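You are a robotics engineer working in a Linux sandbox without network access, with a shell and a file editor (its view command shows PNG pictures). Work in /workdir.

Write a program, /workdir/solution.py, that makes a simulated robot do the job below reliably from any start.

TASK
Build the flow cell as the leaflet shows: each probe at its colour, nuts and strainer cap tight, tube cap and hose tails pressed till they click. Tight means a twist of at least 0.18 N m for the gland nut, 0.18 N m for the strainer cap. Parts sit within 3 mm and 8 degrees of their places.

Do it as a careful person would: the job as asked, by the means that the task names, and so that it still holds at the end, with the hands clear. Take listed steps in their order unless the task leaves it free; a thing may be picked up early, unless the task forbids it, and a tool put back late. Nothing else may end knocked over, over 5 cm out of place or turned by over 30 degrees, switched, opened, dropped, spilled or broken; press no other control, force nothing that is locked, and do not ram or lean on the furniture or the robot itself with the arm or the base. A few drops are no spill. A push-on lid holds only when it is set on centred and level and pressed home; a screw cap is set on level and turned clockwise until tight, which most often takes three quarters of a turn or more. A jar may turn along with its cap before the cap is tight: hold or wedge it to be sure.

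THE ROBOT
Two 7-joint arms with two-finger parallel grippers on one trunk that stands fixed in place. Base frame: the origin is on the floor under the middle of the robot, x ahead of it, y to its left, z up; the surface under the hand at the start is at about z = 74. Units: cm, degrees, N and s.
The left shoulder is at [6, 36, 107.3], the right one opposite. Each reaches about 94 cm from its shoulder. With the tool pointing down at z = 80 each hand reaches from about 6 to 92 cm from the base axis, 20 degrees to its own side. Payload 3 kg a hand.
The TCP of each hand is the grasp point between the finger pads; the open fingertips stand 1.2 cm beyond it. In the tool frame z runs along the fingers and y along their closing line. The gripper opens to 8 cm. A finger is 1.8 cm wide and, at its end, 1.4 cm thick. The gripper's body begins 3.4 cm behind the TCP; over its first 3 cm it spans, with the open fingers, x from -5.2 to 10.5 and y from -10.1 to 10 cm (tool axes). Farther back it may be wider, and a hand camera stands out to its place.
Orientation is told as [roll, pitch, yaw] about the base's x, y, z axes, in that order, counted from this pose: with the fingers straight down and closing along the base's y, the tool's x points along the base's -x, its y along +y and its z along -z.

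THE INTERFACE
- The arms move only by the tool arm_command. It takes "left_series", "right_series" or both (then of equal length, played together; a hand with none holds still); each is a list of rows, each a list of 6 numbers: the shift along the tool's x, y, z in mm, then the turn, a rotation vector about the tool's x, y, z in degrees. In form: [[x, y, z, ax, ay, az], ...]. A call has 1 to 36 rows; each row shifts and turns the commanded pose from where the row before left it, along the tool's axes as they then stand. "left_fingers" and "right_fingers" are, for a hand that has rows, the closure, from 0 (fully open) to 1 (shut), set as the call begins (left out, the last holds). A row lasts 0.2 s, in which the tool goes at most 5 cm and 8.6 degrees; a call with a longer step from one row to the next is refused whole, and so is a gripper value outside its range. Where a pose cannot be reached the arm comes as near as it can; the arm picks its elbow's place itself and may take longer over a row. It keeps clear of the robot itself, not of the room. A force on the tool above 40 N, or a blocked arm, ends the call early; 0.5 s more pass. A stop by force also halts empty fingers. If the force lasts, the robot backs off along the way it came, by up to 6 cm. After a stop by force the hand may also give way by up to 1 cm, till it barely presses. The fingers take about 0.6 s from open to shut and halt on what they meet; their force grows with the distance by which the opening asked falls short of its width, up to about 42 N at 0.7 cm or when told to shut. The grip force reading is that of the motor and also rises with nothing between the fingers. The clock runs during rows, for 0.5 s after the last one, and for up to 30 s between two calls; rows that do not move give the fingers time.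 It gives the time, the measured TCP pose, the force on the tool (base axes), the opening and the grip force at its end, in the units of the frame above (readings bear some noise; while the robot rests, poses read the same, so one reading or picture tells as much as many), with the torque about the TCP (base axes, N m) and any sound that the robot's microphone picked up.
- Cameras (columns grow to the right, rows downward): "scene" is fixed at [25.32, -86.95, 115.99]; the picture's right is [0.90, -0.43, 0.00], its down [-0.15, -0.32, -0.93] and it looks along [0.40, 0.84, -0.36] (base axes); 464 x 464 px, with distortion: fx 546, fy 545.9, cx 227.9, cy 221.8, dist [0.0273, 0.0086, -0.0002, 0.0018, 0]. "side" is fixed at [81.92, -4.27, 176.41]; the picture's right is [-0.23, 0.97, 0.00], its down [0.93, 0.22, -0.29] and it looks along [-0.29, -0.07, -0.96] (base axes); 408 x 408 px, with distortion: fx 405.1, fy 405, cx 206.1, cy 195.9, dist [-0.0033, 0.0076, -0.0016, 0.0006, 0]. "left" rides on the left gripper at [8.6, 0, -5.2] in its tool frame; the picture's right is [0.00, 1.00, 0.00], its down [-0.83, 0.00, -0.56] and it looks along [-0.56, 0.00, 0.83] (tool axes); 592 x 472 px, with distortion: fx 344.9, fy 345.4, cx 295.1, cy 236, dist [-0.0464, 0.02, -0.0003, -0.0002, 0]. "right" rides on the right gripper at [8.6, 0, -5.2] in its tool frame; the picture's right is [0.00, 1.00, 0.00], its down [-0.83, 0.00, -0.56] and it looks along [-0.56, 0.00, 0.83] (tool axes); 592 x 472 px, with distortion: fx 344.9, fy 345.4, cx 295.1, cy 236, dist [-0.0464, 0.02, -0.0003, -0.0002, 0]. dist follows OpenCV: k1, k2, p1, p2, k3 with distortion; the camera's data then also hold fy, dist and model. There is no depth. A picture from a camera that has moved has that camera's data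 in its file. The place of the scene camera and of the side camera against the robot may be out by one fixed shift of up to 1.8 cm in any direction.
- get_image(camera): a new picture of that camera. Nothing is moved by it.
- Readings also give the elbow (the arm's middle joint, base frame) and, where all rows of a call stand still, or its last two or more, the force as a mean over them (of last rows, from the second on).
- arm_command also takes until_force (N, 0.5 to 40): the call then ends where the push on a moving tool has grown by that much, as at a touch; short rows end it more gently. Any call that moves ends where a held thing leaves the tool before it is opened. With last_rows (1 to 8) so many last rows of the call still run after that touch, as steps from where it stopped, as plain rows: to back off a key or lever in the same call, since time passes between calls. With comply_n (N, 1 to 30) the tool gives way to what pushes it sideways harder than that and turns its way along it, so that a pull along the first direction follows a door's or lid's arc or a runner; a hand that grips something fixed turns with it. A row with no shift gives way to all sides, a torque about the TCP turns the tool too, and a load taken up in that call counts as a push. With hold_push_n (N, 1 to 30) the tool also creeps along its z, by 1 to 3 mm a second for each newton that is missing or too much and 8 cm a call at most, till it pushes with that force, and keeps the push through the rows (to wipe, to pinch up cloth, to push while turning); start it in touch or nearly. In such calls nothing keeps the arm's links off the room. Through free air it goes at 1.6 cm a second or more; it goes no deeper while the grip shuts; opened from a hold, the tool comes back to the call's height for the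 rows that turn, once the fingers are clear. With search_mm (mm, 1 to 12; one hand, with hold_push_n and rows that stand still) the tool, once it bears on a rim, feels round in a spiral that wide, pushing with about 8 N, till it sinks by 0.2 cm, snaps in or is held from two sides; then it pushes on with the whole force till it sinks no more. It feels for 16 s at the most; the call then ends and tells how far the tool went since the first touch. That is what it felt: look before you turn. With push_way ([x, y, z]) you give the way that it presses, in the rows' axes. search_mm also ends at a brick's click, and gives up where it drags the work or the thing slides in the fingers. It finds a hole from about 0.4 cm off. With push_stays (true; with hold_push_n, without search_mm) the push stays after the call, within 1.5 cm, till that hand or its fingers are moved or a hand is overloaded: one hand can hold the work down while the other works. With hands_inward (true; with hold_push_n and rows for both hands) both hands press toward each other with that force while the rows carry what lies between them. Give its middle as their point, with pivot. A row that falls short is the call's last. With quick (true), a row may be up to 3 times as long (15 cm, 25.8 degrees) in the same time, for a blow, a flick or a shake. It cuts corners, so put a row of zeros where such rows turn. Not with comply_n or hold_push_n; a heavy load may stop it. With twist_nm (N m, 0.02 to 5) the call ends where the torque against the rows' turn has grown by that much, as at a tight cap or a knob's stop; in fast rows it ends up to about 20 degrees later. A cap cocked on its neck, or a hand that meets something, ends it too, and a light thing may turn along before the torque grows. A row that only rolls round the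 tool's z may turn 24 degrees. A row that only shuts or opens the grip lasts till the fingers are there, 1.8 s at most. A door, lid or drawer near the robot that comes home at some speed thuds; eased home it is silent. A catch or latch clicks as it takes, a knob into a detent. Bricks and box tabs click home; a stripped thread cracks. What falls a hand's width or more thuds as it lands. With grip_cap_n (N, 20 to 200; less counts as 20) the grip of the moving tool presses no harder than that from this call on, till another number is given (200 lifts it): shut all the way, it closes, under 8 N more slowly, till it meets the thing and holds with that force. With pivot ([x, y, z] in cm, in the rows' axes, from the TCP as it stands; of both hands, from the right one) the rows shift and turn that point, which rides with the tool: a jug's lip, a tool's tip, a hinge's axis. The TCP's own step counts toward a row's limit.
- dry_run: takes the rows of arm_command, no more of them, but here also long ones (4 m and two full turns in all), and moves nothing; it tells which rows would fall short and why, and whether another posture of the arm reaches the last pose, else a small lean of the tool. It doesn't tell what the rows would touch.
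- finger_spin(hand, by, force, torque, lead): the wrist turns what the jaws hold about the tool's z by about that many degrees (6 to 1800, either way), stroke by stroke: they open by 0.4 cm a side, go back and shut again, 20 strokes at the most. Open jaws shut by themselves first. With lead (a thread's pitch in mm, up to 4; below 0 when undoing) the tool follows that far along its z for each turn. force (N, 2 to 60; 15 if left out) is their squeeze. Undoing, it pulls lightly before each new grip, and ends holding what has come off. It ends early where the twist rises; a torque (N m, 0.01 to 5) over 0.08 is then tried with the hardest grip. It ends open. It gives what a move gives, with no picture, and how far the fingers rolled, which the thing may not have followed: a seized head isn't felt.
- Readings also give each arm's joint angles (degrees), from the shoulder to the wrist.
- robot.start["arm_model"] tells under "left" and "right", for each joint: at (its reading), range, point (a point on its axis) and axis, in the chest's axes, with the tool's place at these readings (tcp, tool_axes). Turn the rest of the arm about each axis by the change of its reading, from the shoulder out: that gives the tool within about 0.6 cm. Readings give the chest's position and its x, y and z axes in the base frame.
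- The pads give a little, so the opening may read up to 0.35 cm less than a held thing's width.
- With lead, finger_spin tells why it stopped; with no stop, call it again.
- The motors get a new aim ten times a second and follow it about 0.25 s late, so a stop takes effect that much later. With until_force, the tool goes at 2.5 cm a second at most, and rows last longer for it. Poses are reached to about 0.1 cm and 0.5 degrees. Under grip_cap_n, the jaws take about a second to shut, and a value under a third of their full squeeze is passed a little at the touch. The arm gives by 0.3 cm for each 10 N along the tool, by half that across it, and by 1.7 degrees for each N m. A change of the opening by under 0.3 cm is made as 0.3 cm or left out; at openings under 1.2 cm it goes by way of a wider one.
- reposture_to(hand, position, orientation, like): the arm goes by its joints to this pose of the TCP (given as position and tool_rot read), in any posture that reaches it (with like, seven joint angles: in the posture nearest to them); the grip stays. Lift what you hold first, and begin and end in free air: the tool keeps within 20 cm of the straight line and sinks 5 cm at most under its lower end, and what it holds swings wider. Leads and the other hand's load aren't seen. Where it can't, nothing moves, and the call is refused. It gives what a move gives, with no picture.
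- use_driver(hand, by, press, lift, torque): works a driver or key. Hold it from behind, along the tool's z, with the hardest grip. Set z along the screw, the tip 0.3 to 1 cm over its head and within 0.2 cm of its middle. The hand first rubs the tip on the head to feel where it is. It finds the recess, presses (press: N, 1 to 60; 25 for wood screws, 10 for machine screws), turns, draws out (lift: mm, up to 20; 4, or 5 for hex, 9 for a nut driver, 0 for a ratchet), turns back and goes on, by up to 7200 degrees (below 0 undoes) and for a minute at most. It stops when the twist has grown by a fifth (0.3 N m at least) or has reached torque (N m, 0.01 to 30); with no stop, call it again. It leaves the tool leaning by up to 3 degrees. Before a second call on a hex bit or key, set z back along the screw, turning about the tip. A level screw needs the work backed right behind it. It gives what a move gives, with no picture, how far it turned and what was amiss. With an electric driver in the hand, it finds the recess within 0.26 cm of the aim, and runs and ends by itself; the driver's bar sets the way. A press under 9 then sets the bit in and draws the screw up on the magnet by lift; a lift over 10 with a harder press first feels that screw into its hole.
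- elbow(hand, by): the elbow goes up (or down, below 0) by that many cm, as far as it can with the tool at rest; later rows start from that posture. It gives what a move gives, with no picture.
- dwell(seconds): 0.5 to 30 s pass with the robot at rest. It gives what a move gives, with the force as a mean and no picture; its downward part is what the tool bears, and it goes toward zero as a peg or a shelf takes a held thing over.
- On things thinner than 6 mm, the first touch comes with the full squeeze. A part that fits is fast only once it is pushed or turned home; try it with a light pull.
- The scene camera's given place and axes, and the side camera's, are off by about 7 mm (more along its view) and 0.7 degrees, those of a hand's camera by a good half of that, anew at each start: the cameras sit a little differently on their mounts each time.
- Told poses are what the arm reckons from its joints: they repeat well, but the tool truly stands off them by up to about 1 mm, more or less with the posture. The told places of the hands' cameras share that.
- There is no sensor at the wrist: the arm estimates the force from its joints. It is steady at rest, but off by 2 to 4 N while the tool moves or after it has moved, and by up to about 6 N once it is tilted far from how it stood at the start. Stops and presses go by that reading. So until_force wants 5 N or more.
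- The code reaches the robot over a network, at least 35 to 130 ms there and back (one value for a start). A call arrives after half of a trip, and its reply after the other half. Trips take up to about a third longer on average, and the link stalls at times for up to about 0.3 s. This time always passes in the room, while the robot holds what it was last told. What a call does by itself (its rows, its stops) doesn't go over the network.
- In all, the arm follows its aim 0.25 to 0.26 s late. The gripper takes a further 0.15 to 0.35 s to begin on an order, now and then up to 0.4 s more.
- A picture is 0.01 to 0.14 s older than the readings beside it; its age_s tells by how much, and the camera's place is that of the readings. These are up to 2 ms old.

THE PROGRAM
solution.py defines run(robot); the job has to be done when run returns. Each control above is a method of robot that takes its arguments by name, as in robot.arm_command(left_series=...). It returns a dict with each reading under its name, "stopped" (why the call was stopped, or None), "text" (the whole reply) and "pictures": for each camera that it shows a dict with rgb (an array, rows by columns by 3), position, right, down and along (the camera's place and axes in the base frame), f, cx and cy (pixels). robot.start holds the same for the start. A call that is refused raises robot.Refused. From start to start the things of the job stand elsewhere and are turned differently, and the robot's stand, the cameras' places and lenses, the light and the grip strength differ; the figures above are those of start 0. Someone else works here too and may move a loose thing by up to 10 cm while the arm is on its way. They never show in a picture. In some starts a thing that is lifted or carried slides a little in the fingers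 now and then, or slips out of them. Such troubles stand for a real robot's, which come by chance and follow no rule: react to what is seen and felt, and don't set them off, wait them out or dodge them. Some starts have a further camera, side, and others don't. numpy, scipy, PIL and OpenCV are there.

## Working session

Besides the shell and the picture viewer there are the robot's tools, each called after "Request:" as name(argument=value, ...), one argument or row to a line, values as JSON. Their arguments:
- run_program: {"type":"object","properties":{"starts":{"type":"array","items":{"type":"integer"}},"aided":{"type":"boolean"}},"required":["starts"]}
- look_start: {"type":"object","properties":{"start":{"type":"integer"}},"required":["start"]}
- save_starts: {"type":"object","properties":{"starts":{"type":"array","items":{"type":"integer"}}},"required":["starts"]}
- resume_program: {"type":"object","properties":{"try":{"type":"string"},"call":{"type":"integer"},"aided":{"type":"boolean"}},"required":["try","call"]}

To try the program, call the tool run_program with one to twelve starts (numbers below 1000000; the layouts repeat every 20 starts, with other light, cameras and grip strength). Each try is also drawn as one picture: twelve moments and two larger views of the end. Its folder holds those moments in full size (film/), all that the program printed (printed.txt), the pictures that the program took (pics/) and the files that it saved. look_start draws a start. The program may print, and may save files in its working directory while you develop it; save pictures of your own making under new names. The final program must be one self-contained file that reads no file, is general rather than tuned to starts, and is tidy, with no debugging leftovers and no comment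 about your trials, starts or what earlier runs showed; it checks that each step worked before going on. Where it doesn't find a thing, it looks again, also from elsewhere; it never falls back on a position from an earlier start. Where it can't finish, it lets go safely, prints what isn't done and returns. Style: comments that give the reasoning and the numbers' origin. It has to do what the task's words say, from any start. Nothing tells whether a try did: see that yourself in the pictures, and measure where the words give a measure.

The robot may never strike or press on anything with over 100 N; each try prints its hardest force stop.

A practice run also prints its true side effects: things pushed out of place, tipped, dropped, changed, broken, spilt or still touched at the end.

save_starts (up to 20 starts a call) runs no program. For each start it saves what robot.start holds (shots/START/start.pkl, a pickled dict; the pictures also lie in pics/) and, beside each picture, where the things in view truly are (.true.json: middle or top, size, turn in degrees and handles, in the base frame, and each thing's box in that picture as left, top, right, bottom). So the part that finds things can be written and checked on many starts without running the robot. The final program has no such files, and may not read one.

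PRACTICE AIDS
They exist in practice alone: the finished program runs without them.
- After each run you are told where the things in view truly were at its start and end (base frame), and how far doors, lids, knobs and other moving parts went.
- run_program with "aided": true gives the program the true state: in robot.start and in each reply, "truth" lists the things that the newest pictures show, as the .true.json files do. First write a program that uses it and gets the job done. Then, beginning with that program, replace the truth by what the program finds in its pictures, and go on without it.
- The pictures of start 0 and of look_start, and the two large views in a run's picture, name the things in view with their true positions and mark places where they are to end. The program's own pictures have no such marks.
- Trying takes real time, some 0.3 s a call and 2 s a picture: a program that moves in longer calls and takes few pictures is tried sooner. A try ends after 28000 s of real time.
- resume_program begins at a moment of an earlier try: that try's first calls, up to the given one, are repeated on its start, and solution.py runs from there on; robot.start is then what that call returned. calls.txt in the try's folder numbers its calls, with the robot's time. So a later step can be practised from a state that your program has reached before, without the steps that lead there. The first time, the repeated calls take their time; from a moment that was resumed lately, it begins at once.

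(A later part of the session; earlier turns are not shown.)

```bash
cd /workdir; cat src/10_head.py src/20_view.py src/30_bench.py
```

```text
"""Builds the flow cell in the order of its leaflet.

All lengths are cm. A pose is a 4 x 4 matrix. The hand cameras find the things
by fitting outlines of their known shapes to edges in the pictures; a height
map of the bench tells which grasps are free; touch finishes each insertion.
The sizes of the parts, the block and the hand were measured from pictures.
"""
from collections import Counter
from copy import copy
from dataclasses import dataclass, field, replace
from functools import lru_cache, partial
from itertools import chain, groupby, permutations, product

import cv2
import numpy as np
from scipy.spatial.transform import Rotation

TABLE = 74.0
X, Y, Z = np.eye(3)
SIDE = {"left": 1, "right": -1}
FINGERS_DOWN = np.diag([-1.0, 1.0, -1.0])


class Failed(Exception):
    """A step did not work. The message says what was seen or felt; near is where a part may now be."""

    def __init__(self, message, near=None):
        super().__init__(message)
        self.near = near


# ---------------------------------------------------------------- geometry

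def first(entry):
    return entry[0]


def norm(v):
    return float(np.linalg.norm(v))


def unit(v):
    v = np.asarray(v, float)
    return v / np.maximum(np.linalg.norm(v, axis=-1, keepdims=True), 1e-9)


def turn(axis, degrees=1.0):
    return Rotation.from_rotvec(np.multiply(axis, degrees), degrees=True).as_matrix()


def frame(place=(0, 0, 0), axes=np.eye(3)):
    pose = np.eye(4)
    pose[:3, :3], pose[:3, 3] = axes, place
    return pose


def flat(x, y, yaw, z=0.0):
    return frame((x, y, z), turn(Z, yaw))


def shifted(pose, by):
    return frame(pose[:3, 3] + by, pose[:3, :3])


def raised(pose, by):
    return shifted(pose, by * Z)


def inverse(pose):
    return frame(-pose[:3, :3].T @ pose[:3, 3], pose[:3, :3].T)


def moved(pose, points):
    return np.asarray(points, float) @ pose[:3, :3].T + pose[:3, 3]


def along(foot, axis):
    """The pose of a round part: its z runs from the foot up its axis."""
    axis = unit(axis)
    across = unit(np.cross(Z if abs(axis[2]) < 0.7 else Y, axis))
    return frame(foot, np.column_stack([across, np.cross(axis, across), axis]))


def angle_between(a, b):
    return float(np.degrees(np.arccos(np.clip(unit(a) @ unit(b), -1, 1))))


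def bearing(v):
    return float(np.degrees(np.arctan2(v[1], v[0])))


def wrapped(degrees):
    return (degrees + 180) % 360 - 180


def grid(*ranges):
    return np.stack(np.meshgrid(*ranges, indexing="ij"), -1).reshape(-1, len(ranges))


def spaced(low, high, step):
    return np.linspace(low, high, int(round((high - low) / step)) + 1)


# ------------------------------------------------------ pictures and edges

# An edge is looked for in a weighted sum of the channels, its "mark". The colours' weights
# add up to zero, so they are blind to shadows and to grey things.
MARKS = {
    "light": np.ones(3) / 3, "dark": -np.ones(3) / 3, "either": np.ones(3) / 3,
    "orange": unit((0.79, -0.22, -0.57)), "red": unit((0.82, -0.41, -0.41)),
    "yellow": unit((0.55, 0.25, -0.80)), "brass": unit((0.63, 0.13, -0.76)),
    "green": unit((-0.62, 0.77, -0.15)), "blue": unit((-0.62, -0.15, 0.77)),
    "purple": unit((-0.09, -0.66, 0.75)), "cyan": unit((-0.78, 0.18, 0.60)),
}
# An edge that may be either lighter or darker is found by chance more often.
WORTH = {"either": 0.4}
# The usual strength of each colour, as a share of the brightness.
SATURATION = {"orange": 0.95, "red": 1.0, "yellow": 0.84, "brass": 0.66, "green": 0.54,
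              "blue": 0.8, "purple": 0.5, "cyan": 0.12}
# The hand camera in the tool frame, as told; Arm.mount holds the true place.
TOLD_MOUNT = frame((8.656, 0, -5.237), np.array(
    [[0, 1, 0], [-0.82694, 0, -0.56230], [-0.56230, 0, 0.82694]]).T)
# Corners of a finger in the tool frame; y counts from the pad's face.
FINGER_HULL = np.array([(x, y, z) for x in (-1.0, 1.0) for y, z in (
    (0.0, 1.1), (1.45, 1.1), (0.0, -0.9), (1.2, -3.4), (3.0, -3.4))])


class View:
    """One picture of a hand camera, with the lens and the colour cast taken out."""

    def __init__(self, picture, mount, gap, offset=0.0):
        self.focal = np.array([picture["f"], picture["fy"]], np.float32)
        self.centre = np.array([picture["cx"], picture["cy"]], np.float32)
        lens = np.array([[picture["f"], 0, picture["cx"]],
                         [0, picture["fy"], picture["cy"]], [0, 0, 1]])
        self.size = picture["rgb"].shape[1::-1]
        maps = cv2.initUndistortRectifyMap(
            lens, np.array(picture["dist"]), None, lens, self.size, cv2.CV_32FC1)
        rgb = cv2.remap(picture["rgb"].astype(np.float32), *maps, cv2.INTER_CUBIC,
                        borderMode=cv2.BORDER_REPLICATE)
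        # Most of any picture is grey bench, so its median colour is the cast.
        coarse = cv2.resize(rgb, None, fx=0.125, fy=0.125, interpolation=cv2.INTER_AREA) + 1
        coarse = coarse[coarse.mean(2) >= np.median(coarse.mean(2))]
        self.rgb = rgb / np.median(coarse / coarse.mean(1, keepdims=True), axis=0)
        self.soft = cv2.GaussianBlur(self.rgb, (0, 0), 0.7)
        self.light = cv2.GaussianBlur(self.rgb.mean(2), (0, 0), 3)
        self.grain = np.diff(self.soft[::7], axis=1).reshape(-1, 3)
        axes = np.column_stack([picture["right"], picture["down"], picture["along"]])
        told = frame(np.add(picture["position"], offset), Rotation.from_matrix(axes).as_matrix())
        self.tool, self.gap, self.slopes, self.tints = told @ inverse(TOLD_MOUNT), gap, {}, {}
        self.set_mount(mount)

    def set_mount(self, mount):
        self.mount, self.pose = mount, self.tool @ mount
        self.eye, self.to_camera = self.pose[:3, 3], inverse(self.pose)
        self.scale = 0.85 * self.focal[0] / max(self.eye[2] - TABLE, 10)   # pixels a cm, roughly
        self.free = np.zeros(self.size[::-1], np.uint8)
        self.free[4:-4, 4:-4] = 1
        for side in (1, -1):
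            finger = (FINGER_HULL + Y * self.gap / 2) * (1, side, 1)
            self.paint(self.free, moved(self.tool, finger), 0)
        self.slopes.clear()

    def lens(self, in_camera):
        return in_camera[..., :2] / np.maximum(in_camera[..., 2:], 0.5) * self.focal + self.centre

    def project(self, points):
        return self.lens(moved(self.to_camera, points))

    def paint(self, image, corners, value):
        """Fills the picture of a convex body, as far as it is before the camera."""
        hull = cv2.convexHull(np.clip(self.project(corners), -2e4, 2e4).round().astype(np.int32))
        cv2.fillConvexPoly(image, hull, value)

    def without(self, parts):
        """The same picture with these parts masked."""
        view = copy(self)
        view.free, view.slopes = self.free.copy(), {}
        for part in parts:
            self.paint(view.free, part.skin(None, 0.12), 0)
        return view

    def at_height(self, pixel, z):
        ray = self.pose[:3, :3] @ np.append((pixel - self.centre) / self.focal, 1)
        return self.eye + ray * (z - self.eye[2]) / min(ray[2], -0.05)

    @staticmethod
    def sample(image, pixels, how=cv2.INTER_LINEAR):
        flat_pixels = np.float32(pixels).reshape(-1, pixels.shape[-2], 2)
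        values = cv2.remap(image, flat_pixels, None, how)
        return values.reshape(pixels.shape[:-1] + image.shape[2:])

    def sees(self, points):
        return self.sample(self.free, self.project(points), cv2.INTER_NEAREST) > 0

    def colour(self, points):
        """The median colour at those of the points that are in view, or None."""
        points = points[self.sees(points)]
        if len(points) < 3:
            return None
        return np.median(self.sample(self.soft, self.project(points)), axis=0)

    def tinted(self, mark):
        """1 where a pixel has this colour, -1 where it has not, and 0 where glare, shade or a finger may hide it."""
        if mark not in self.tints:
            light, amount = self.soft.mean(2), self.soft @ np.float32(MARKS[mark])
            has = ((amount > 0.4 * SATURATION[mark] * (light + 6))
                   & (amount > 0.9 * np.linalg.norm(self.soft - light[..., None], axis=2)))
            self.tints[mark] = np.where(has, 1, -1 * ((self.soft.max(2) < 225) & (light > 22))).astype(np.int8)
        return np.where(self.free, self.tints[mark], self.tints[mark] > 0)

    def faint(self, mark, light):
        """The slope (levels a pixel) from which an edge counts: above shading and grain."""
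        return 0.03 * SATURATION.get(mark, 1) * light + 1.5 * np.median(abs(self.grain @ MARKS[mark]))

    def slope(self, mark, blur):
        """The mark's gradient, squashed so that every clear edge has length 1, and the mask."""
        if (mark, blur) not in self.slopes:
            self.slopes = dict(list(self.slopes.items())[-3:])     # each takes 3 MB, so few are kept
            image = cv2.GaussianBlur(self.rgb @ np.float32(MARKS[mark]), (0, 0), blur)
            slope = np.dstack(np.gradient(image)[::-1])
            size = np.sqrt((slope ** 2).sum(2) + self.faint(mark, self.light) ** 2)
            self.slopes[mark, blur] = np.float32(np.dstack([slope * (self.free / size)[..., None], self.free]))
        return self.slopes[mark, blur]

    def nearest_edges(self, pixels, normals, mark, span):
        """Offset along each normal to the best edge within span pixels, and its clearness."""
        steps = np.arange(-span - 1, span + 1.01, 0.5)
        line = pixels[:, None] + steps[:, None] * normals[:, None]
        aside = (normals[:, ::-1] * (1, -1))[:, None]
        profile = sum(self.sample(self.soft, line + k * aside) for k in (-1, 0, 1)) @ MARKS[mark] / 3
        rise, steps = profile[:, 2:] - profile[:, :-2], steps[1:-1]
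        if mark == "either":
            rise = abs(rise)
        before, here, after = rise[:, :-2], rise[:, 1:-1], rise[:, 2:]
        faint = self.faint(mark, self.sample(self.light, pixels))[:, None] + 0.01
        clear = np.where((here > before) & (here >= after) & (here > 0),
                         here ** 2 / (here ** 2 + faint ** 2), 0)
        pick = np.arange(len(pixels)), np.argmax(
            clear * np.sqrt(abs(here)) * np.exp(-0.5 * (steps[1:-1] / span) ** 2), axis=1)
        bend = np.minimum(before[pick] - 2 * here[pick] + after[pick], -1e-6)
        offset = steps[1:-1][pick[1]] + np.clip(0.25 * (before - after)[pick] / bend, -0.5, 0.5)
        return offset, clear[pick]


# An outline is a function of the eye's place in a thing's own frame. It gives a list of
# (mark, points, normals); each normal stands on the plane through the eye and the edge
# and points to the side where the mark is higher.

def edge_normals(eye, points, tangents, brighter):
    normals = unit(np.cross(tangents, points - eye))
    return normals * np.where((normals * brighter).sum(1) < 0, -1, 1)[:, None]


def straight(start, end, brighter, step=0.5):
    """Points, tangents and bright sides along a line, short of its corners."""
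    start, end = np.array(start, float), np.array(end, float)
    count = max(2, int(norm(end - start) / step))
    points = start + (np.arange(count) + 1)[:, None] / (count + 1) * (end - start)
    return points, np.tile(end - start, (count, 1)), np.tile(np.array(brighter, float), (count, 1))


def rectangle(centre, half_x, half_y, inside, step=0.5):
    """The sides of a level rectangle; inside is 1 for a bright one and -1 for a dark one."""
    sides = []
    for out, run in ((half_x * X, half_y * Y), (half_y * Y, half_x * X)):
        sides += [straight(centre + k * out - run, centre + k * out + run, -k * inside * out, step)
                  for k in (1, -1)]
    return sides


def ring(centre, radius, inside, step=0.25):
    angles = np.linspace(0, 2 * np.pi, max(12, int(2 * np.pi * radius / step)), endpoint=False)
    out = np.column_stack([np.cos(angles), np.sin(angles), 0 * angles])
    return centre + radius * out, np.cross(Z, out), -inside * out


def rims(heights, radius):
    return np.vstack([ring(height * Z, radius, 1, 0.2)[0] for height in heights])


def joined(pieces):
    return tuple(np.vstack(part) for part in zip(*pieces))


def box_entry(eye, points, low, high):
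    """How far toward each point (1 = there) the sight line enters the box; inf if never."""
    way = np.where(abs(points - eye) < 1e-9, 1e-9, points - eye)
    a, b = (np.array(low) - eye) / way, (np.array(high) - eye) / way
    entry, leave = np.minimum(a, b).max(1), np.maximum(a, b).min(1)
    return np.where(entry < leave, entry, np.inf)


def drum_entry(eye, points, low, high, radius):
    """The same for a cylinder round the z axis."""
    way = np.where(abs(points - eye) < 1e-9, 1e-9, points - eye)
    square = (way[:, :2] ** 2).sum(1)
    middle = -(way[:, :2] @ eye[:2]) / square
    half = middle ** 2 - (eye[:2] @ eye[:2] - radius ** 2) / square
    root = np.sqrt(np.maximum(half, 0))
    a, b = (low - eye[2]) / way[:, 2], (high - eye[2]) / way[:, 2]
    entry = np.maximum(middle - root, np.minimum(a, b))
    leave = np.minimum(middle + root, np.maximum(a, b))
    return np.where((entry < leave) & (leave > 0), entry, np.inf)


def traced(outline, in_camera):
    """An outline as the camera has it: (mark, points, normals in the picture)."""
    return [(mark, points, unit((normals @ in_camera[:3, :3].T)[:, :2]))
            for mark, points, normals in outline(inverse(in_camera)[:3, 3]) if len(points)]


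def sweep(views, outline, pose, shifts, blur):
    """Edge agreement of a thing at each of the shifts from its pose; blur is in cm."""
    score = np.zeros(len(shifts))
    for view in views:
        in_camera = view.to_camera @ pose
        distance = norm(view.eye - (*pose[:2, 3], max(pose[2, 3], TABLE)))
        width = np.clip(round(2 * blur * view.focal[0] / distance) / 2, 1.5, 5)
        steps = np.float32(shifts @ view.pose[:3, :3])[:, None]
        for mark, points, normals in traced(outline, in_camera):
            pixels = view.lens(np.float32(moved(in_camera, points)) + steps)
            slope = view.sample(view.slope(mark, width), pixels, cv2.INTER_NEAREST)
            agree = np.einsum("ijk,jk->ij", slope[..., :2], np.float32(normals))
            # A point in view that finds no edge counts against the place.
            agree = abs(agree) - 0.15 * slope[..., 2] if mark == "either" else agree
            score += WORTH.get(mark, 1.0) * (agree - 0.2 * slope[..., 2]).sum(1)
    return score


@dataclass
class Fit:
    values: np.ndarray
    found: float      # edge points that lie on an edge of the picture
    seen: float       # edge points that should

    @property
    def share(self):
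        return self.found / max(self.seen, 1)

    @property
    def evidence(self):
        """Found points speak for a pose, missing ones against it."""
        return self.found - 0.4 * self.seen


def fit_edges(sights, start, leeway, spans):
    """Gauss-Newton fit of outlines to edges, searching less widely in each round.

    A sight is (view, outline, pose in the camera as a function of the values, masked);
    leeway is how far each value is expected to be from its start. Two more unknowns take
    up the pixels by which blur makes bright areas grow and coloured ones shrink.
    """
    count = len(start)
    start, leeway = np.append(start, (0.0, -0.3)), np.append(leeway, (0.2, 0.2))
    values = start.copy()
    for span in spans:
        slopes, offsets, clears, worths = [], [], [], []
        for view, outline, pose_of, masked in sights:
            poses = [pose_of(values[:count] + nudge) for nudge in (0, *1e-3 * np.eye(count))]
            for mark, points, normals in traced(outline, poses[0]):
                pixels = view.lens(np.array([moved(pose, points) for pose in poses]))
                keep = view.sample(view.free, pixels[0], cv2.INTER_NEAREST) >= masked
                if not keep.any():
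                    continue
                pixels, normals = pixels[:, keep], normals[keep]
                grow = np.array({"light": (1, 0), "dark": (-1, 0), "either": (0, 0)}.get(mark, (0, 1)))
                offset, clear = view.nearest_edges(
                    pixels[0] - (grow @ values[count:]) * normals, normals, mark, span)
                slope = ((pixels[1:] - pixels[0]) * normals).sum(2).T / 1e-3
                slopes.append(np.column_stack([slope, np.tile(-grow, (len(slope), 1))]))
                offsets.append(offset)
                clears.append(clear)
                worths.append(np.full(len(clear), WORTH.get(mark, 1.0)))
        if not slopes:
            return Fit(values[:count], 0, 0)
        slope, offset, worth = np.vstack(slopes), np.hstack(offsets), np.hstack(worths)
        clear = worth * np.hstack(clears)
        step, scatter = 0 * values, max(0.5, span / 4)
        for _ in range(5):
            # Cauchy weights; neighbouring points err alike, so four count as one.
            weight = clear / (scatter ** 2 + (offset - slope @ step) ** 2) / 4
            step = np.linalg.solve(slope.T * weight @ slope + np.diag(leeway ** -2.0),
                                   slope.T @ (weight * offset) + (start - values) / leeway ** 2)
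        values += step
    return Fit(values[:count], float(clear @ np.exp(-0.5 * (offset - slope @ step) ** 2)), worth.sum())


def fit_pose(views, outline, pose_of, start, leeway, spans):
    """Fits a thing whose pose in the base frame is a function of the values."""
    return fit_edges([(view, outline, lambda v, c=view.to_camera: c @ pose_of(v), True)
                      for view in views], start, leeway, spans)


def peaks(scores, places, count, apart):
    """Indices of the best scores whose places lie apart."""
    scores, picked = np.array(scores), []
    while len(picked) < count and np.isfinite(scores.max()):
        picked.append(scores.argmax())
        scores[np.linalg.norm(places - places[picked[-1]], axis=1) < apart] = -np.inf
    return picked


def search_bench(views, outline, xs, ys, yaws):
    """The fit (x, y, yaw) of an outline somewhere within these bounds.

    A coarse pass over the whole range gives a few likely places; each is then tried finely.
    """
    def likely(xs, ys, yaws, blur, count):
        middle = np.array([np.mean(xs), np.mean(ys), 0])
        places = grid(xs, ys, [0])
        scores = np.array([sweep(views, outline, flat(*middle[:2], yaw), places - middle, blur)
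                           for yaw in yaws])
        return [(*places[k, :2], yaws[scores[:, k].argmax()]) for k in peaks(scores.max(0), places, count, 2)]

    near = spaced(-1.8, 1.8, 0.15)
    fine = [likely(x + near, y + near, yaw + spaced(-3, 3, 1), 0.14, 1)[0]
            for x, y, yaw in likely(spaced(*xs, 0.6), spaced(*ys, 0.6), spaced(*yaws, 3), 0.33, 6)]
    return max((fit_pose(views, outline, lambda v: flat(*v), place, (0.5, 0.5, 2), (4, 3, 2))
                for place in fine), key=lambda fit: fit.evidence)


# ------------------------------------------------- block, trays and leaflet

# The block's frame: x runs toward the OUT end, z is the base frame's.
PLATE = np.array([14.48, 5.98, 75.48])
BAR = (-14.1, -1.4, PLATE[2]), (14.1, 3.4, 78.5)
# Middle of each opening's rim, its bore's radius and its outer radius.
PORTS = {
    "strainer": ((-12, 1, 79.6), 0.95, 1.35), "sight": ((12, 1, 78.78), 1.05, 1.35),
    0: ((-6, 1, 79.8), 0.89, 1.25), 1: ((0, 1, 79.8), 0.89, 1.25), 2: ((6, 1, 79.8), 0.89, 1.25),
    "in": ((-12, -4, 77.2), 0.53, 0.98), "out": ((12, -4, 77.2), 0.53, 0.98),
}
BLOCK_LEVELS = (PLATE[2], 77.2, 78.5, 79.8)     # on which a fallen part may come to lie
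LABELS = [np.array([x, -0.855, 78.5]) for x in (-6, 0, 6)]


@lru_cache(None)
def block_edges(step):
    """Edges of the block, and for each the way in which its face falls off, if any."""
    bar = joined(rectangle(np.array([0, 1, 78.5]), 14.1, 2.4, 1, step))
    plate = joined(rectangle(PLATE[2] * Z, *PLATE[:2], -1, step))
    marks = [side for label in LABELS for side in rectangle(label, 1.795, 0.445, -1, step)]
    for x in (-8.8, 8.8):
        marks += rectangle(np.array([x, -4, PLATE[2]]), 1.205, 0.555, 1, step)
    marks = joined(marks + [ring(centre, bore, -1, step / 2) for centre, bore, _ in PORTS.values()])
    return (*joined([bar, plate, marks]), np.vstack([-bar[2], plate[2], 0 * marks[2]]))


def block_outline(eye, step=0.5):
    points, tangents, brighter, falls = block_edges(step)
    # An edge above a wall that faces the eye has too little contrast.
    keep = ((eye - points) * falls).sum(1) <= 0
    keep &= box_entry(eye, points, *BAR) > 0.995
    for (x, y, top), _, outer in PORTS.values():
        keep &= drum_entry(eye - (x, y, 0), points - (x, y, 0), TABLE, top, outer) > 0.995
    return [("light", points[keep], edge_normals(eye, points, tangents, brighter)[keep])]


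def find_block(views):
    """(x, y, yaw) of the block, anywhere on the bench between the trays."""
    return search_bench(views, lambda eye: block_outline(eye, 1.5), (46, 78), (-26, 26), (-180, 177))


def label_colours(views, block):
    """The colour of the label at each of the three probe ports."""
    names = ("blue", "yellow", "red")
    votes = np.zeros((3, 3))
    for view in views:
        for port, label in enumerate(LABELS):
            colour = view.colour(moved(block, label + grid(spaced(-1.6, 1.6, 0.2), (-0.3, 0.3), [0])))
            if colour is not None:
                votes[port] += [MARKS[name] @ colour / colour.mean() for name in names]
    order = max(permutations(range(3)), key=lambda order: votes[range(3), order].sum())
    return [names[k] for k in order]


def pad_outline(eye, gap):
    """The borders of the black finger pads, in the tool frame."""
    pieces = []
    for side in (1, -1):
        inner, face, heel = (side * (gap / 2 + y) for y in (0.2, 0.94, 0.8))
        pieces += [straight((0.92, face, -0.55), (0.92, face, 0.87), side * Y, 0.1),
                   straight((0.92, inner, 0.92), (0.92, face, 0.92), Z, 0.1),
                   straight((-0.65, heel, -0.65), (0.82, heel, -0.65), side * Y, 0.1),
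                   straight((-0.75, inner, -0.65), (-0.75, heel, -0.65), -X, 0.1)]
    points, tangents, brighter = joined(pieces)
    return [("light", points, edge_normals(eye, points, tangents, brighter))]


def calibrate(views, block):
    """The camera's true mount, and the fit of the block (x, y, yaw, z) that goes with it.

    Seen from several sides the block fixes the mount's tilt and its place across the tool;
    the finger pads tie the camera to the very fingers that will hold the parts. The mount
    is off by millimetres, which is up to 25 pixels at the pads: hence the wide first rounds.
    """
    def mount(v):
        return TOLD_MOUNT @ frame(v[4:7], turn(v[7:10]))

    blocks = [(view, block_outline, lambda v, t=view.tool: inverse(t @ mount(v)) @ flat(*v[:4]), True)
              for view in views]
    pads = [(view, lambda eye, gap=view.gap: pad_outline(eye, gap), lambda v: inverse(mount(v)), False)
            for view in views]
    leeway = [2, 2, 3, 0.1, 0.5, 0.5, 0.5, 0.7, 0.7, 0.7]
    fit = fit_edges(blocks, [*block, 0, 0, 0, 0, 0, 0, 0], leeway, (14, 12, 10, 8, 6, 4, 3))
    fit = fit_edges(blocks + pads, fit.values, leeway, (12, 9, 6, 4, 3, 2, 2))
    return mount(fit.values), fit


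def spot_block(cameras):
    """The block's rough place, from a list of pictures for each camera that is not calibrated yet.

    Such cameras may disagree by over 1 cm. So each picture proposes a place by itself,
    and the one is taken that suits them all best once their mounts are set free.
    """
    guesses = [find_block([view]).values for views in cameras for view in views]
    fits = max(([calibrate(views, guess)[1] for views in cameras] for guess in guesses),
               key=lambda fits: sum(fit.evidence for fit in fits))
    return max(fits, key=lambda fit: fit.evidence).values[:3]


# A tray's frame lies in its middle; holders are (x, y, top, bore, outer radius).
TRAY = np.array([10.25, 11.75, 75.1])
TRAY_FLOOR = 74.5
HOLDERS = {
    "left": [(6.6, y, 76.4, 0.7, 1.0) for y in (-7, 0, 7)],
    "right": [(6.6, 0, 76.0, 1.08, 1.35), (-6.6, 7, 75.5, 0.55, 0.85),
              (-6.6, 0, 75.5, 0.55, 0.85), (-6.6, -7, 74.9, 0.63, 0.9)],
}


def tray_outline(eye, side):
    """The dark tray against the table: the foot of its near walls, the rim of its far ones."""
    points, tangents, brighter = joined(rectangle(0 * Z, *TRAY[:2], -1, 1.0))
    points[:, 2] = np.where(((eye - points) * brighter).sum(1) > 0, TABLE + 0.2, TRAY[2] - 0.1)
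    rings = [ring((x, y, top), bore, -1) for x, y, top, bore, _ in HOLDERS[side] if x < 0]
    points, tangents, brighter = joined([(points, tangents, brighter), *rings])
    return [("light", points, edge_normals(eye, points, tangents, brighter))]


def find_tray(views, side):
    return search_bench(views, lambda eye: tray_outline(eye, side), (48, 76),
                        sorted(SIDE[side] * np.array([10, 55])), (-30, 30))


# The leaflet leans back; its frame lies in the middle of its lower edge, x away from the robot.
LEAFLET_HALF = 21.0
LEAFLET_UP = 29.7 * np.array([np.cos(np.radians(60)), 0, np.sin(np.radians(60))])
LEAFLET = np.array([(0, k * LEAFLET_HALF, TABLE + 0.55) + up * LEAFLET_UP for k in (1, -1) for up in (0, 1)])


def leaflet_outline(eye):
    left, left_top, right, right_top = LEAFLET
    points, tangents, brighter = joined([
        straight(left, right, LEAFLET_UP, 1.0), straight(left, left_top, -Y, 1.0),
        straight(right, right_top, Y, 1.0)])
    return [("light", points, edge_normals(eye, points, tangents, brighter))]


def find_leaflet(views):
    return search_bench(views, leaflet_outline, (70, 94), (-26, 26), (-24, 24))
```

```bash
cd /workdir; cat src/40_parts.py src/45_close.py
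```

```text
# ------------------------------------------------------------------- parts

@dataclass(frozen=True)
class Kind:
    """A round part. Heights count from its foot, which is the end that goes in first."""
    name: str
    mark: str
    drums: tuple          # (from, to, radius, mark) of each cylinder that it is made of
    bores: tuple          # radii of the openings in its foot and its top
    tips: float           # how far down it the fingertips may go, so that it can still be seated
    across: float = 0.0   # where it is held crosswise, so that the other hand can take its top
    alike: bool = False   # whether its ends are alike

    @property
    def length(self):
        return max(drum[1] for drum in self.drums)

    @property
    def radius(self):
        return max(drum[2] for drum in self.drums)

    @property
    def stubby(self):
        """Stubby parts stand safely on either end."""
        return self.length < 3.5 * self.radius

    @property
    def vivid(self):
        """Whether it has a strong colour; the sight tube is only tinged."""
        return SATURATION.get(self.mark, 0) > 0.3

    def outline(self, eye):
        """Its silhouette, and the opening that faces the eye."""
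        groups = {}
        for low, high, radius, mark in self.drums:
            pieces = [ring(height * Z, radius, 1, 0.2) for height in (low, high)]
            aside = np.degrees(np.arccos(min(1, radius / max(norm(eye[:2]), 1e-6))))
            for out in (turn(Z, bearing(eye) + aside)[:, 0], turn(Z, bearing(eye) - aside)[:, 0]):
                pieces.append(straight(radius * out + low * Z, radius * out + high * Z, -out, 0.2))
            groups.setdefault(mark, []).extend(pieces)
        outline = []
        for mark, pieces in groups.items():
            points, tangents, inward = joined(pieces)
            normals = edge_normals(eye, points, tangents, inward)
            # On the silhouette, the mark is seen just to one side of the point and not to the other.
            own = np.array([drum[3] == mark for drum in self.drums] + [False])
            sides = [own[self.first_drum(eye, points + k * 0.03 * normals)] for k in (1, -1)]
            keep = sides[0] != sides[1]
            if mark:
                outline.append((mark, points[keep], (normals * np.where(sides[0], 1, -1)[:, None])[keep]))
        for height, bore, out in zip((0, self.length), self.bores, (-Z, Z)):
            if bore and angle_between(eye - height * Z, out) < 72:
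                points, tangents, brighter = ring(height * Z, bore, -1, 0.2)
                outline.append(("light", points, edge_normals(eye, points, tangents, brighter)))
        return outline

    def first_drum(self, eye, points):
        """Which drum the sight line through each point meets first; -1 for none."""
        entries = np.array([drum_entry(eye, points, *drum[:3]) for drum in self.drums])
        return np.where(np.isfinite(entries.min(0)), entries.argmin(0), -1)

    def skin(self, mark=None, swell=0.0, step=0.3):
        """Points all over it, or over the drums with this mark."""
        return np.vstack([ring(height * Z, radius + swell, 1, step)[0]
                          for low, high, radius, drum_mark in self.drums if mark in (None, drum_mark)
                          for height in spaced(low - swell, high + swell, step)])


def probe(colour):
    """A black shaft with a steel band, then a flange and a body in its colour, then a steel plug."""
    shaft = (0, 0.2, 0.42, "dark"), (0.2, 0.45, 0.6, "dark"), (0.45, 0.95, 0.6, ""), (0.95, 4.3, 0.6, "dark")
    head = (4.3, 4.55, 1.0, colour), (4.55, 8.2, 0.75, colour), (8.2, 8.9, 0.5, "")
    return Kind(colour + " probe", colour, shaft + head, (0, 0), 5.8, 3.0)


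SEAL = Kind("seal", "orange", ((0, 1.6, 0.85, "orange"),), (0.66, 0.66), 0.77, alike=True)
PROBES = {colour: probe(colour) for colour in ("blue", "yellow", "red")}
NUT = Kind("nut", "dark", ((0, 2.6, 1.6, "dark"),), (1.3, 0.82), 1.45)
SCREEN = Kind("screen", "either", ((0, 5.4, 0.9, "either"),), (0.73, 0.73), 4.0, 2.3, alike=True)
CAP = Kind("strainer cap", "green", ((0, 3.07, 1.7, "green"), (3.07, 3.2, 1.57, "green")), (1.42, 0), 2.1)
TUBE = Kind("sight tube", "cyan",
            ((0, 0.15, 0.85, "either"), (0.15, 2.6, 1.0, "either"), (2.6, 9.6, 1.0, "cyan")), (0, 0), 7.3, 4.8)
FLOAT = Kind("float", "purple", ((0, 1.8, 0.45, "purple"), (0.12, 1.68, 0.55, "purple")), (0, 0), 0.85, alike=True)
LID = Kind("tube cap", "light", ((0, 1.38, 1.35, "light"), (1.38, 1.5, 1.23, "light")), (1.03, 0), 0.35)
TAIL = Kind("hose tail", "brass",
            ((0, 1.15, 0.5, "brass"), (1.15, 2.3, 0.9, "brass"), (2.3, 4.4, 0.45, "brass")), (0, 0), 2.6, 1.45)
# A lying screen's own edges are faint; what shows is a bright ridge that fades toward them.
RIDGE = Kind("ridge", "light", ((0, 5.4, 0.55, "light"),), (0, 0), 0)
DELICATE = (SEAL, SCREEN, FLOAT)     # gripped with the least force
KINDS = (*PROBES.values(), SEAL, CAP, FLOAT, TAIL, TUBE, NUT, LID, SCREEN)


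@dataclass(eq=False)
class Part:
    kind: Kind
    pose: np.ndarray
    fit: Fit = None
    sunk: float = -1.0    # below this height on it, it is hidden inside a port

    @property
    def axis(self):
        return self.pose[:3, 2]

    def at(self, height):
        return self.pose[:3, 3] + height * self.axis

    @property
    def middle(self):
        return self.at(self.kind.length / 2)

    @property
    def upright(self):
        return self.axis[2] > 0.97

    @property
    def lying(self):
        """Or leaning by over 14 degrees."""
        return abs(self.axis[2]) < 0.97

    def coincides(self, other):
        """Two parts cannot be this close, so they are two sightings of one thing."""
        return norm(self.middle - other.middle) < 0.7 * (self.kind.radius + other.kind.radius)

    def skin(self, *args):
        points = self.kind.skin(*args)
        return moved(self.pose, points[points[:, 2] > self.sunk])

    def outline(self, eye):
        return [(mark, points[points[:, 2] > self.sunk], normals[points[:, 2] > self.sunk])
                for mark, points, normals in self.kind.outline(eye)]

    def placed(self, pose, fit=None):
        return Part(self.kind, pose, fit, self.sunk)

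    def carried(self, by):
        return self.placed(by @ self.pose, self.fit)

    def turned(self, axes):
        return self.carried(frame(self.middle, axes) @ frame(-self.middle))

    def reversed(self):
        return self.placed(along(self.at(self.kind.length), -self.axis), self.fit)


def refit(views, part, leeway, spans, pivot=None):
    """The part fitted anew; leeway is for shifts (base axes) and tilts about a height on it."""
    pivot = part.kind.length / 2 if pivot is None else pivot
    level = along(part.at(pivot), part.axis)

    def pose_of(v):
        return shifted(level, v[:3]) @ frame(axes=turn((v[3], v[4], 0))) @ frame(-pivot * Z)

    fit = fit_pose(views, part.outline, pose_of, np.zeros(5), leeway, spans)
    return part.placed(pose_of(fit.values), fit)


def overlap(views, part):
    """How well a coloured part's silhouette and the patch of its colour agree, from 0 to 1.

    Edges alone can be matched by a wrong pose. Colour that lies over 0.6 cm outside is not
    counted, as it may be a neighbour's; nor is a margin of one pixel, nor an opening.
    """
    kind, agreeing, wrong = part.kind, 0, 0
    if not kind.vivid:
        return 1.0
    for view in views:
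        inner, outer, ignored = (np.zeros_like(view.free) for _ in range(3))
        for low, high, radius, mark in kind.drums:
            if high > part.sunk:
                ends = [max(low, part.sunk), high]
                view.paint(inner if mark == kind.mark else ignored, moved(part.pose, rims(ends, radius)), 1)
                view.paint(outer, moved(part.pose, rims(np.add(ends, (-0.6, 0.6)), radius + 0.6)), 1)
        for height, bore, out in zip((0, kind.length), kind.bores, (-1, 1)):
            if bore and (view.eye - part.at(height)) @ part.axis * out > 0:
                view.paint(ignored, moved(part.pose, rims([height], bore)), 1)
        ignored |= cv2.morphologyEx(inner, cv2.MORPH_GRADIENT, np.ones((3, 3), np.uint8))
        tint = view.tinted(kind.mark) * (outer > ignored)
        agreeing += np.sum(tint[inner > 0] > 0)
        wrong += np.sum(tint[inner > 0] < 0) + np.sum(tint[inner == 0] > 0)
    return agreeing / max(agreeing + wrong, 1)


def merit(views, part):
    """What speaks for a fitted pose. The glints on a hose tail make false edges, so its colour counts too."""
    return part.fit.evidence - (2 * part.fit.seen * (1 - overlap(views, part)) if part.kind is TAIL else 0)


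def plainest(views, parts):
    """The first of these fitted poses, unless a later one is clearly better."""
    best = parts[0]
    for other in parts[1:]:
        if merit(views, other) > merit(views, best) + 0.1 * best.fit.seen:
            best = other
    return best


def looks_right(view, part):
    """Whether the part's own colour shows where it should; None if that is out of view."""
    kind = part.kind
    own, around = part.skin(kind.mark, -0.2), [ring(part.middle, kind.radius + 1.5, 1)[0]]
    low, high = (0, 0.75) if kind is NUT else (1.05, 9)
    # The screen is as grey as the bench: upright it shows a black bore, lying a bright ridge.
    if kind is SCREEN and part.lying:
        own = np.array([part.at(height) for height in spaced(0.8, 4.6, 0.2)])
        aside = 0.85 * unit(np.cross(part.axis, part.middle - view.eye))
        around, low = [own + aside, own - aside], 1.12
    elif kind is SCREEN:
        own, low, high = ring(part.middle + kind.length / 2 * Z, 0.35, 1)[0], 0, 0.55
    own, *around = (view.colour(points) for points in (own, *around))
    if own is None or any(colour is None for colour in around):
        return None
    tint = own / (own.mean() + 3) - own.mean() / (own.mean() + 3)
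    if kind.mark in SATURATION:
        nearest = max(SATURATION, key=lambda mark: MARKS[mark] @ tint)
        return nearest == kind.mark and 0.5 < norm(tint) / SATURATION[kind.mark] < 2
    return (norm(tint) < (0.09 if low else 0.25)
            and all(low < own.mean() / colour.mean() < high for colour in around))


def plausible(views, part):
    votes = {view: vote for view in views if (vote := looks_right(view, part)) is not None}
    right = [view for view in votes if votes[view]]
    return part.fit.share > 0.42 and len(right) >= max(1, len(votes) / 2) and overlap(right, part) > 0.5


def best_shift(views, part, shifts, blur):
    """The best edge agreement of a loose part at any of these shifts, and the part there."""
    scores = sweep(views, part.outline, part.pose, shifts, blur)
    if part.kind is SCREEN and part.lying:
        scores += sweep(views, RIDGE.outline, part.pose, shifts, blur)
    return scores.max(), part.carried(frame(shifts[scores.argmax()]))


def propped(views, part):
    """The part tilted and shifted step by step, for as long as its edges then agree better."""
    shifts, step, score = grid(*[spaced(-0.6, 0.6, 0.2)] * 3), min(15, 70 / part.kind.length), -np.inf
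    for _ in range(8):
        ways = (0 * Z, *(way * part.pose[:3, k] for k in (0, 1) for way in (step, -step)))
        better, nudged = max((best_shift(views, part.turned(turn(way)), shifts, 0.2) for way in ways), key=first)
        if better <= score:
            break
        score, part = better, nudged
    return max((refit(views, way, (0.3, 0.3, 0.3, 9, 9), (5, 3, 2)) for way in (part, part.reversed())),
               key=partial(merit, views))


def rest_axes(kind):
    """The ways in which a part can rest: upright, upside down, or lying in any direction."""
    headings = np.arange(0, 180 if kind.alike and kind.stubby else 360, 20 if kind.stubby else 10)
    return np.array([Z, *[-Z] * (kind.stubby and not kind.alike), *(turn(Z, h)[:, 0] for h in headings)])


def best_rest(views, kind, floor_at, middle_for, axes):
    """The resting pose that best explains the pictures; middle_for(axis) says where to try."""
    shifts = grid(spaced(-1.5, 1.5, 0.15), spaced(-1.5, 1.5, 0.15), [0])
    scores, tried = zip(*(best_shift(views, Part(kind, along(middle_for(axis) - kind.length / 2 * axis, axis)),
                                     shifts, 0.11) for axis in axes))
    # Lying poses that differ by over 40 degrees are tried, and the best also end for end.
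    scores = np.where(abs(axes[:, 2]) < 0.5, scores, -np.inf)
    opposed = np.where(axes @ axes[scores.argmax()] < -0.7, scores, -np.inf)
    lying = peaks(scores, axes, 3, 0.7) + peaks(opposed, axes, 1, 1)
    fitted = []
    for part in (part for k, part in enumerate(tried) if k in lying or not part.lying):
        for _ in range(2):
            lowest = part.middle[2] - (kind.radius if part.lying else kind.length / 2)
            part = Part(kind, raised(part.pose, floor_at(part.middle) - lowest))
            leeway = (0.3, 0.3, 0.25, 2 if kind.stubby else 9, 9) if part.lying else (0.3, 0.3, 0.1, 1, 1)
            part = refit(views, part, leeway, (5, 3, 2))
        fitted.append(part)
    fitted.sort(key=partial(merit, views), reverse=True)
    found = [part for part in fitted if plausible(views, part)][:1]
    # A poor match may mean that it leans on something; it takes two pictures to tell that.
    if len(views) > 1 and len(axes) > 1 and not (found and found[0].fit.share > 0.6):
        leaning = (propped(views, part) for part in fitted[:3]
                   if part.fit.share > 0.2 and any(looks_right(view, part) for view in views))
        found += [part for part in leaning if part.fit.share > 0.5 and plausible(views, part)
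                  and TABLE - 0.3 < part.skin()[:, 2].min() < max(map(floor_at, part.skin()[::9])) + 1.5]
    return plainest(views, found) if found else None


def telltales(view, kind):
    """Masks of what could belong to such a part, each with the height on it of the patch's middle."""
    scale = view.scale
    smooth = cv2.GaussianBlur(view.rgb, (0, 0), 2.2 if kind is TUBE else 1.1)
    light = smooth.mean(2)

    def opened(image, width):
        disc = cv2.getStructuringElement(cv2.MORPH_ELLIPSE, (max(2, int(width * scale)),) * 2)
        return cv2.morphologyEx(np.float32(image), cv2.MORPH_OPEN, disc)

    if kind.mark in SATURATION:
        amount = smooth @ MARKS[kind.mark]
        mask = ((amount > 0.5 * SATURATION[kind.mark] * (light + 6))
                & (amount > 0.96 * np.linalg.norm(smooth - light[..., None], axis=2)))
        heights = [height for drum in kind.drums if drum[3] == kind.mark for height in drum[:2]]
        return [(opened(mask, 0.6 if kind is TUBE else 0.2), (min(heights) + max(heights)) / 2)]
    # Grey parts are told by their contrast to the median over some 10 cm round them.
    small = np.clip(cv2.resize(light, None, fx=0.25, fy=0.25), 0, 255).astype(np.uint8)
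    ground = cv2.resize(cv2.medianBlur(small, int(scale * 1.3) * 2 + 1), view.size)
    if kind is SCREEN:
        ridges, half = np.uint8(opened(light > 1.2 * opened(light, 1.8), 0.4)), int(1.7 * scale)
        offsets = grid(*[range(-half, half + 1)] * 2).reshape(2 * half + 1, -1, 2)
        lines = [np.uint8((abs(offsets @ turn(Z, heading)[0, :2]) < 0.6) & (np.linalg.norm(offsets, axis=2) <= half))
                 for heading in range(0, 180, 8)]
        straight_ridges = np.max([cv2.morphologyEx(ridges, cv2.MORPH_OPEN, line) for line in lines], axis=0)
        return [(opened(light < 0.5 * ground, 0.5), kind.length), (straight_ridges, kind.length / 2)]
    mask = opened(light < 0.7 * ground, 1.5) if kind is NUT else opened(light > 1.1 * ground, 1.0)
    return [(mask, kind.length / 2)]


def patch_middles(view, mask):
    _, _, stats, middles = cv2.connectedComponentsWithStats(np.uint8(mask))
    areas = stats[1:, cv2.CC_STAT_AREA] / view.scale ** 2
    return [middles[1 + k] for k in np.argsort(-areas) if 0.25 < areas[k] < 60]


def showing(views, place):
    """The three nearest views of a place; from beyond 50 cm the parts are too small."""
    near = [view for view in views if view.sees(place[None])[0] and norm(view.eye - place) < 50]
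    return sorted(near, key=lambda view: norm(view.eye - place))[:3]


def find_parts(views, wanted, bench, known=(), on_block=False):
    """Loose parts other than the known ones; wanted tells how many of each kind there can be."""
    areas = {view: bench.open_area(view, on_block) for view in views}
    found = []

    def explain(part):
        for view, area in areas.items():
            view.paint(area, part.skin(None, 0.15), 0)

    def rest_under(view, pixel, kind, height):
        def middle_for(axis, level):
            above = {1: height, -1: kind.length - height}.get(round(axis[2]), kind.radius)
            floor = level or bench.floor_at(view.at_height(pixel, TABLE + 0.3 + above))
            return view.at_height(pixel, floor + above) + (kind.length / 2 - height) * axis

        # On the block, the line of sight may meet any of its levels.
        levels = [level for level in BLOCK_LEVELS if on_block and any(
            abs(bench.floor_at(middle_for(axis, level)) - level) < 0.3 for axis in (X, -X, Y, -Y, Z))]
        near = showing(views, middle_for(Z, None)) or [view]
        # Only an upright screen shows its bore, and in a single picture much else looks like one that lies.
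        axes = rest_axes(kind)[:1 if kind is SCREEN and (len(near) < 2 or height == kind.length) else None]
        rests = (best_rest(near, kind, bench.floor_at, partial(middle_for, level=level), axes)
                 for level in (None, *levels))
        # With no colour to go by, it takes more edges than fit by chance; a screen has few to show.
        least = 0 if kind.vivid else 7 if kind is SCREEN else 22
        return max((part for part in rests if part and part.fit.evidence > least),
                   key=partial(merit, near), default=None)

    for part in known:
        explain(part)
    for kind in (kind for kind in KINDS if wanted.get(kind)):
        candidates = []
        masks = [(view, *telltale) for view in views for telltale in telltales(view, kind)]
        for view, mask, height in sorted(masks, key=lambda entry: -entry[2]):
            if sum(part.fit.share > 0.6 and part.upright for part in candidates) >= wanted[kind]:
                break
            tried = []
            # Patches are taken anew after each find, so that touching parts come apart.
            while fresh := [pixel for pixel in patch_middles(view, mask * areas[view])
                            if all(norm(pixel - old) > 6 for old in tried)
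                            and bench.covers(view.at_height(pixel, TABLE + 1))]:
                tried.append(fresh[0])
                if part := rest_under(view, fresh[0], kind, height):
                    candidates.append(part)
                    explain(part)
        kept = []
        for part in sorted(candidates, key=lambda part: -part.fit.evidence):
            if not any(map(part.coincides, (*known, *found, *kept))):
                kept.append(part)
        found += kept[:wanted[kind]]
    return found


def relocate(views, part, floor_at):
    """A loose part measured from close by, or None if it is no longer there."""
    kind, shifts = part.kind, grid(spaced(-1.2, 1.2, 0.1), spaced(-1.2, 1.2, 0.1), [0])
    tried = [best_shift(views, part.turned(turn(Z, heading)), shifts, 0.08)
             for heading in ((0, -10, 10, -20, 20) if part.lying else (0,))]
    leeway = (0.3, 0.3, 0.12, 4, 4) if part.lying else (0.3, 0.3, 0.05, 1, 1)
    again = refit(views, max(tried, key=first)[1], leeway, (6, 4, 3, 2))
    found = [again] if plausible(views, again) else []

    def middle_for(axis):
        return np.append(part.middle[:2], floor_at(part.middle) + (kind.length / 2 if axis[2] else kind.radius))

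    # From afar, the way in which a part lies may have been mistaken.
    if part.lying or not found or overlap(views, again) < 0.9:
        found += filter(None, [best_rest(views, kind, floor_at, middle_for, rest_axes(kind))])
    return plainest(views, found) if found else None


def refit_held(view, held):
    """A part measured in the fingers, in the tool frame; as it was, if the picture does not show it well.

    The pads leave it free only to slide and to swing in their own plane. A slide along the
    line of sight hardly shows in one picture, so it is taken to slide the way it hangs.
    """
    kind, down = held.kind, -view.tool[2, :3]
    pivot = held.at(np.clip((0.5 * Z - held.at(0)) @ held.axis, 0, kind.length))
    # The pads shade the part's sides, so edges within 0.25 of them are left out.
    narrow = copy(view)
    narrow.gap -= 0.5
    narrow.set_mount(view.mount)

    def slid(part, v):
        shift = v[0] * down + v[1] * np.cross(Y, down) + v[2] * Y
        return view.tool @ frame(pivot + shift, turn(Y, v[3])) @ frame(-pivot) @ part.pose

    def outline(eye):
        # Against the bench the white cap may be the darker of the two.
        return [("either" if kind is LID else mark, *edge) for mark, *edge in held.outline(eye)]

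    def fitted(part, swing, slide):
        leeway = (0.3, 0.02, 0.02, 1) if kind.stubby else (0.3, 0.03 + 0.1 * abs(held.axis[0]), 0.02, 3)
        fit = fit_pose([narrow], outline, partial(slid, part), (slide, 0, 0, swing), leeway, (6, 4, 3, 2))
        return part.placed(slid(part, fit.values), fit)

    def likely(part, swings, count):
        slides = spaced(-0.8, 2.0, 0.05)
        places = grid(swings, slides)
        scores = np.hstack([sweep([narrow], outline, slid(part, (0, 0, 0, swing)), -slides[:, None] * Z, 0.06)
                            for swing in swings])
        return [fitted(part, *places[k]) for k in peaks(scores, places * (0.03, 1), count, 0.4)]

    best = plainest([view], [fitted(held, 0, 0), *likely(held, [0], 2)])
    # A swing shows only faintly: it takes a bright colour to tell it, and a clearly better match.
    if kind in (SEAL, TAIL) and (agreement := overlap([view], best)) < 0.93:
        swung = [part for way in ((held, held.reversed()) if kind is TAIL else (held,))
                 for part in likely(way, spaced(-45, 45, 15 if kind.stubby else 5), 6)
                 if part.fit.share > 0.35 and overlap([view], part) > max(0.85, agreement + 0.06)]
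        best = max([best, *swung], key=partial(merit, [view]))
    return best.carried(inverse(view.tool)) if best.fit.share > 0.35 and overlap([view], best) > 0.7 else held


def find_in_port(views, part, depth):
    """A part at its place in a port, or up to depth above it; None if it is not there."""
    shifts = grid([0], [0], spaced(-0.2, depth, 0.1))
    scores = sweep(views, part.outline, part.pose, shifts, 0.08)
    fits = [refit(views, part.placed(raised(part.pose, rise)), (0.04, 0.04, 0.3, 1.5, 1.5), (6, 4, 3, 2))
            for rise in (0, shifts[scores.argmax(), 2])]
    # One that seems to be deeper than it can go is leaning away from the camera.
    fits = [fit for fit in fits if plausible(views, fit) and fit.middle[2] > part.middle[2] - 0.25]
    # A hose tail that lies across its socket has edges much like those of one that stands in it.
    fits = [fit for fit in fits if fit.kind is not TAIL or overlap(views, fit) > 0.85]
    return max(fits, key=partial(merit, views), default=None)


def refit_block(views, block, near):
    """The block fitted to its edges within 9 cm of a place on it, where the camera errs alike."""
    def outline(eye):
        (mark, points, normals), = block_outline(eye, 0.3)
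        keep = np.linalg.norm(points - near, axis=1) < 9
        return [(mark, points[keep], normals[keep])]

    def pose_of(v):
        return block @ frame(near) @ flat(*v) @ frame(-np.array(near))

    fit = fit_pose(views, outline, pose_of, np.zeros(3), (0.3, 0.3, 0.4), (10, 6, 4, 3, 2))
    return pose_of(fit.values), fit
```

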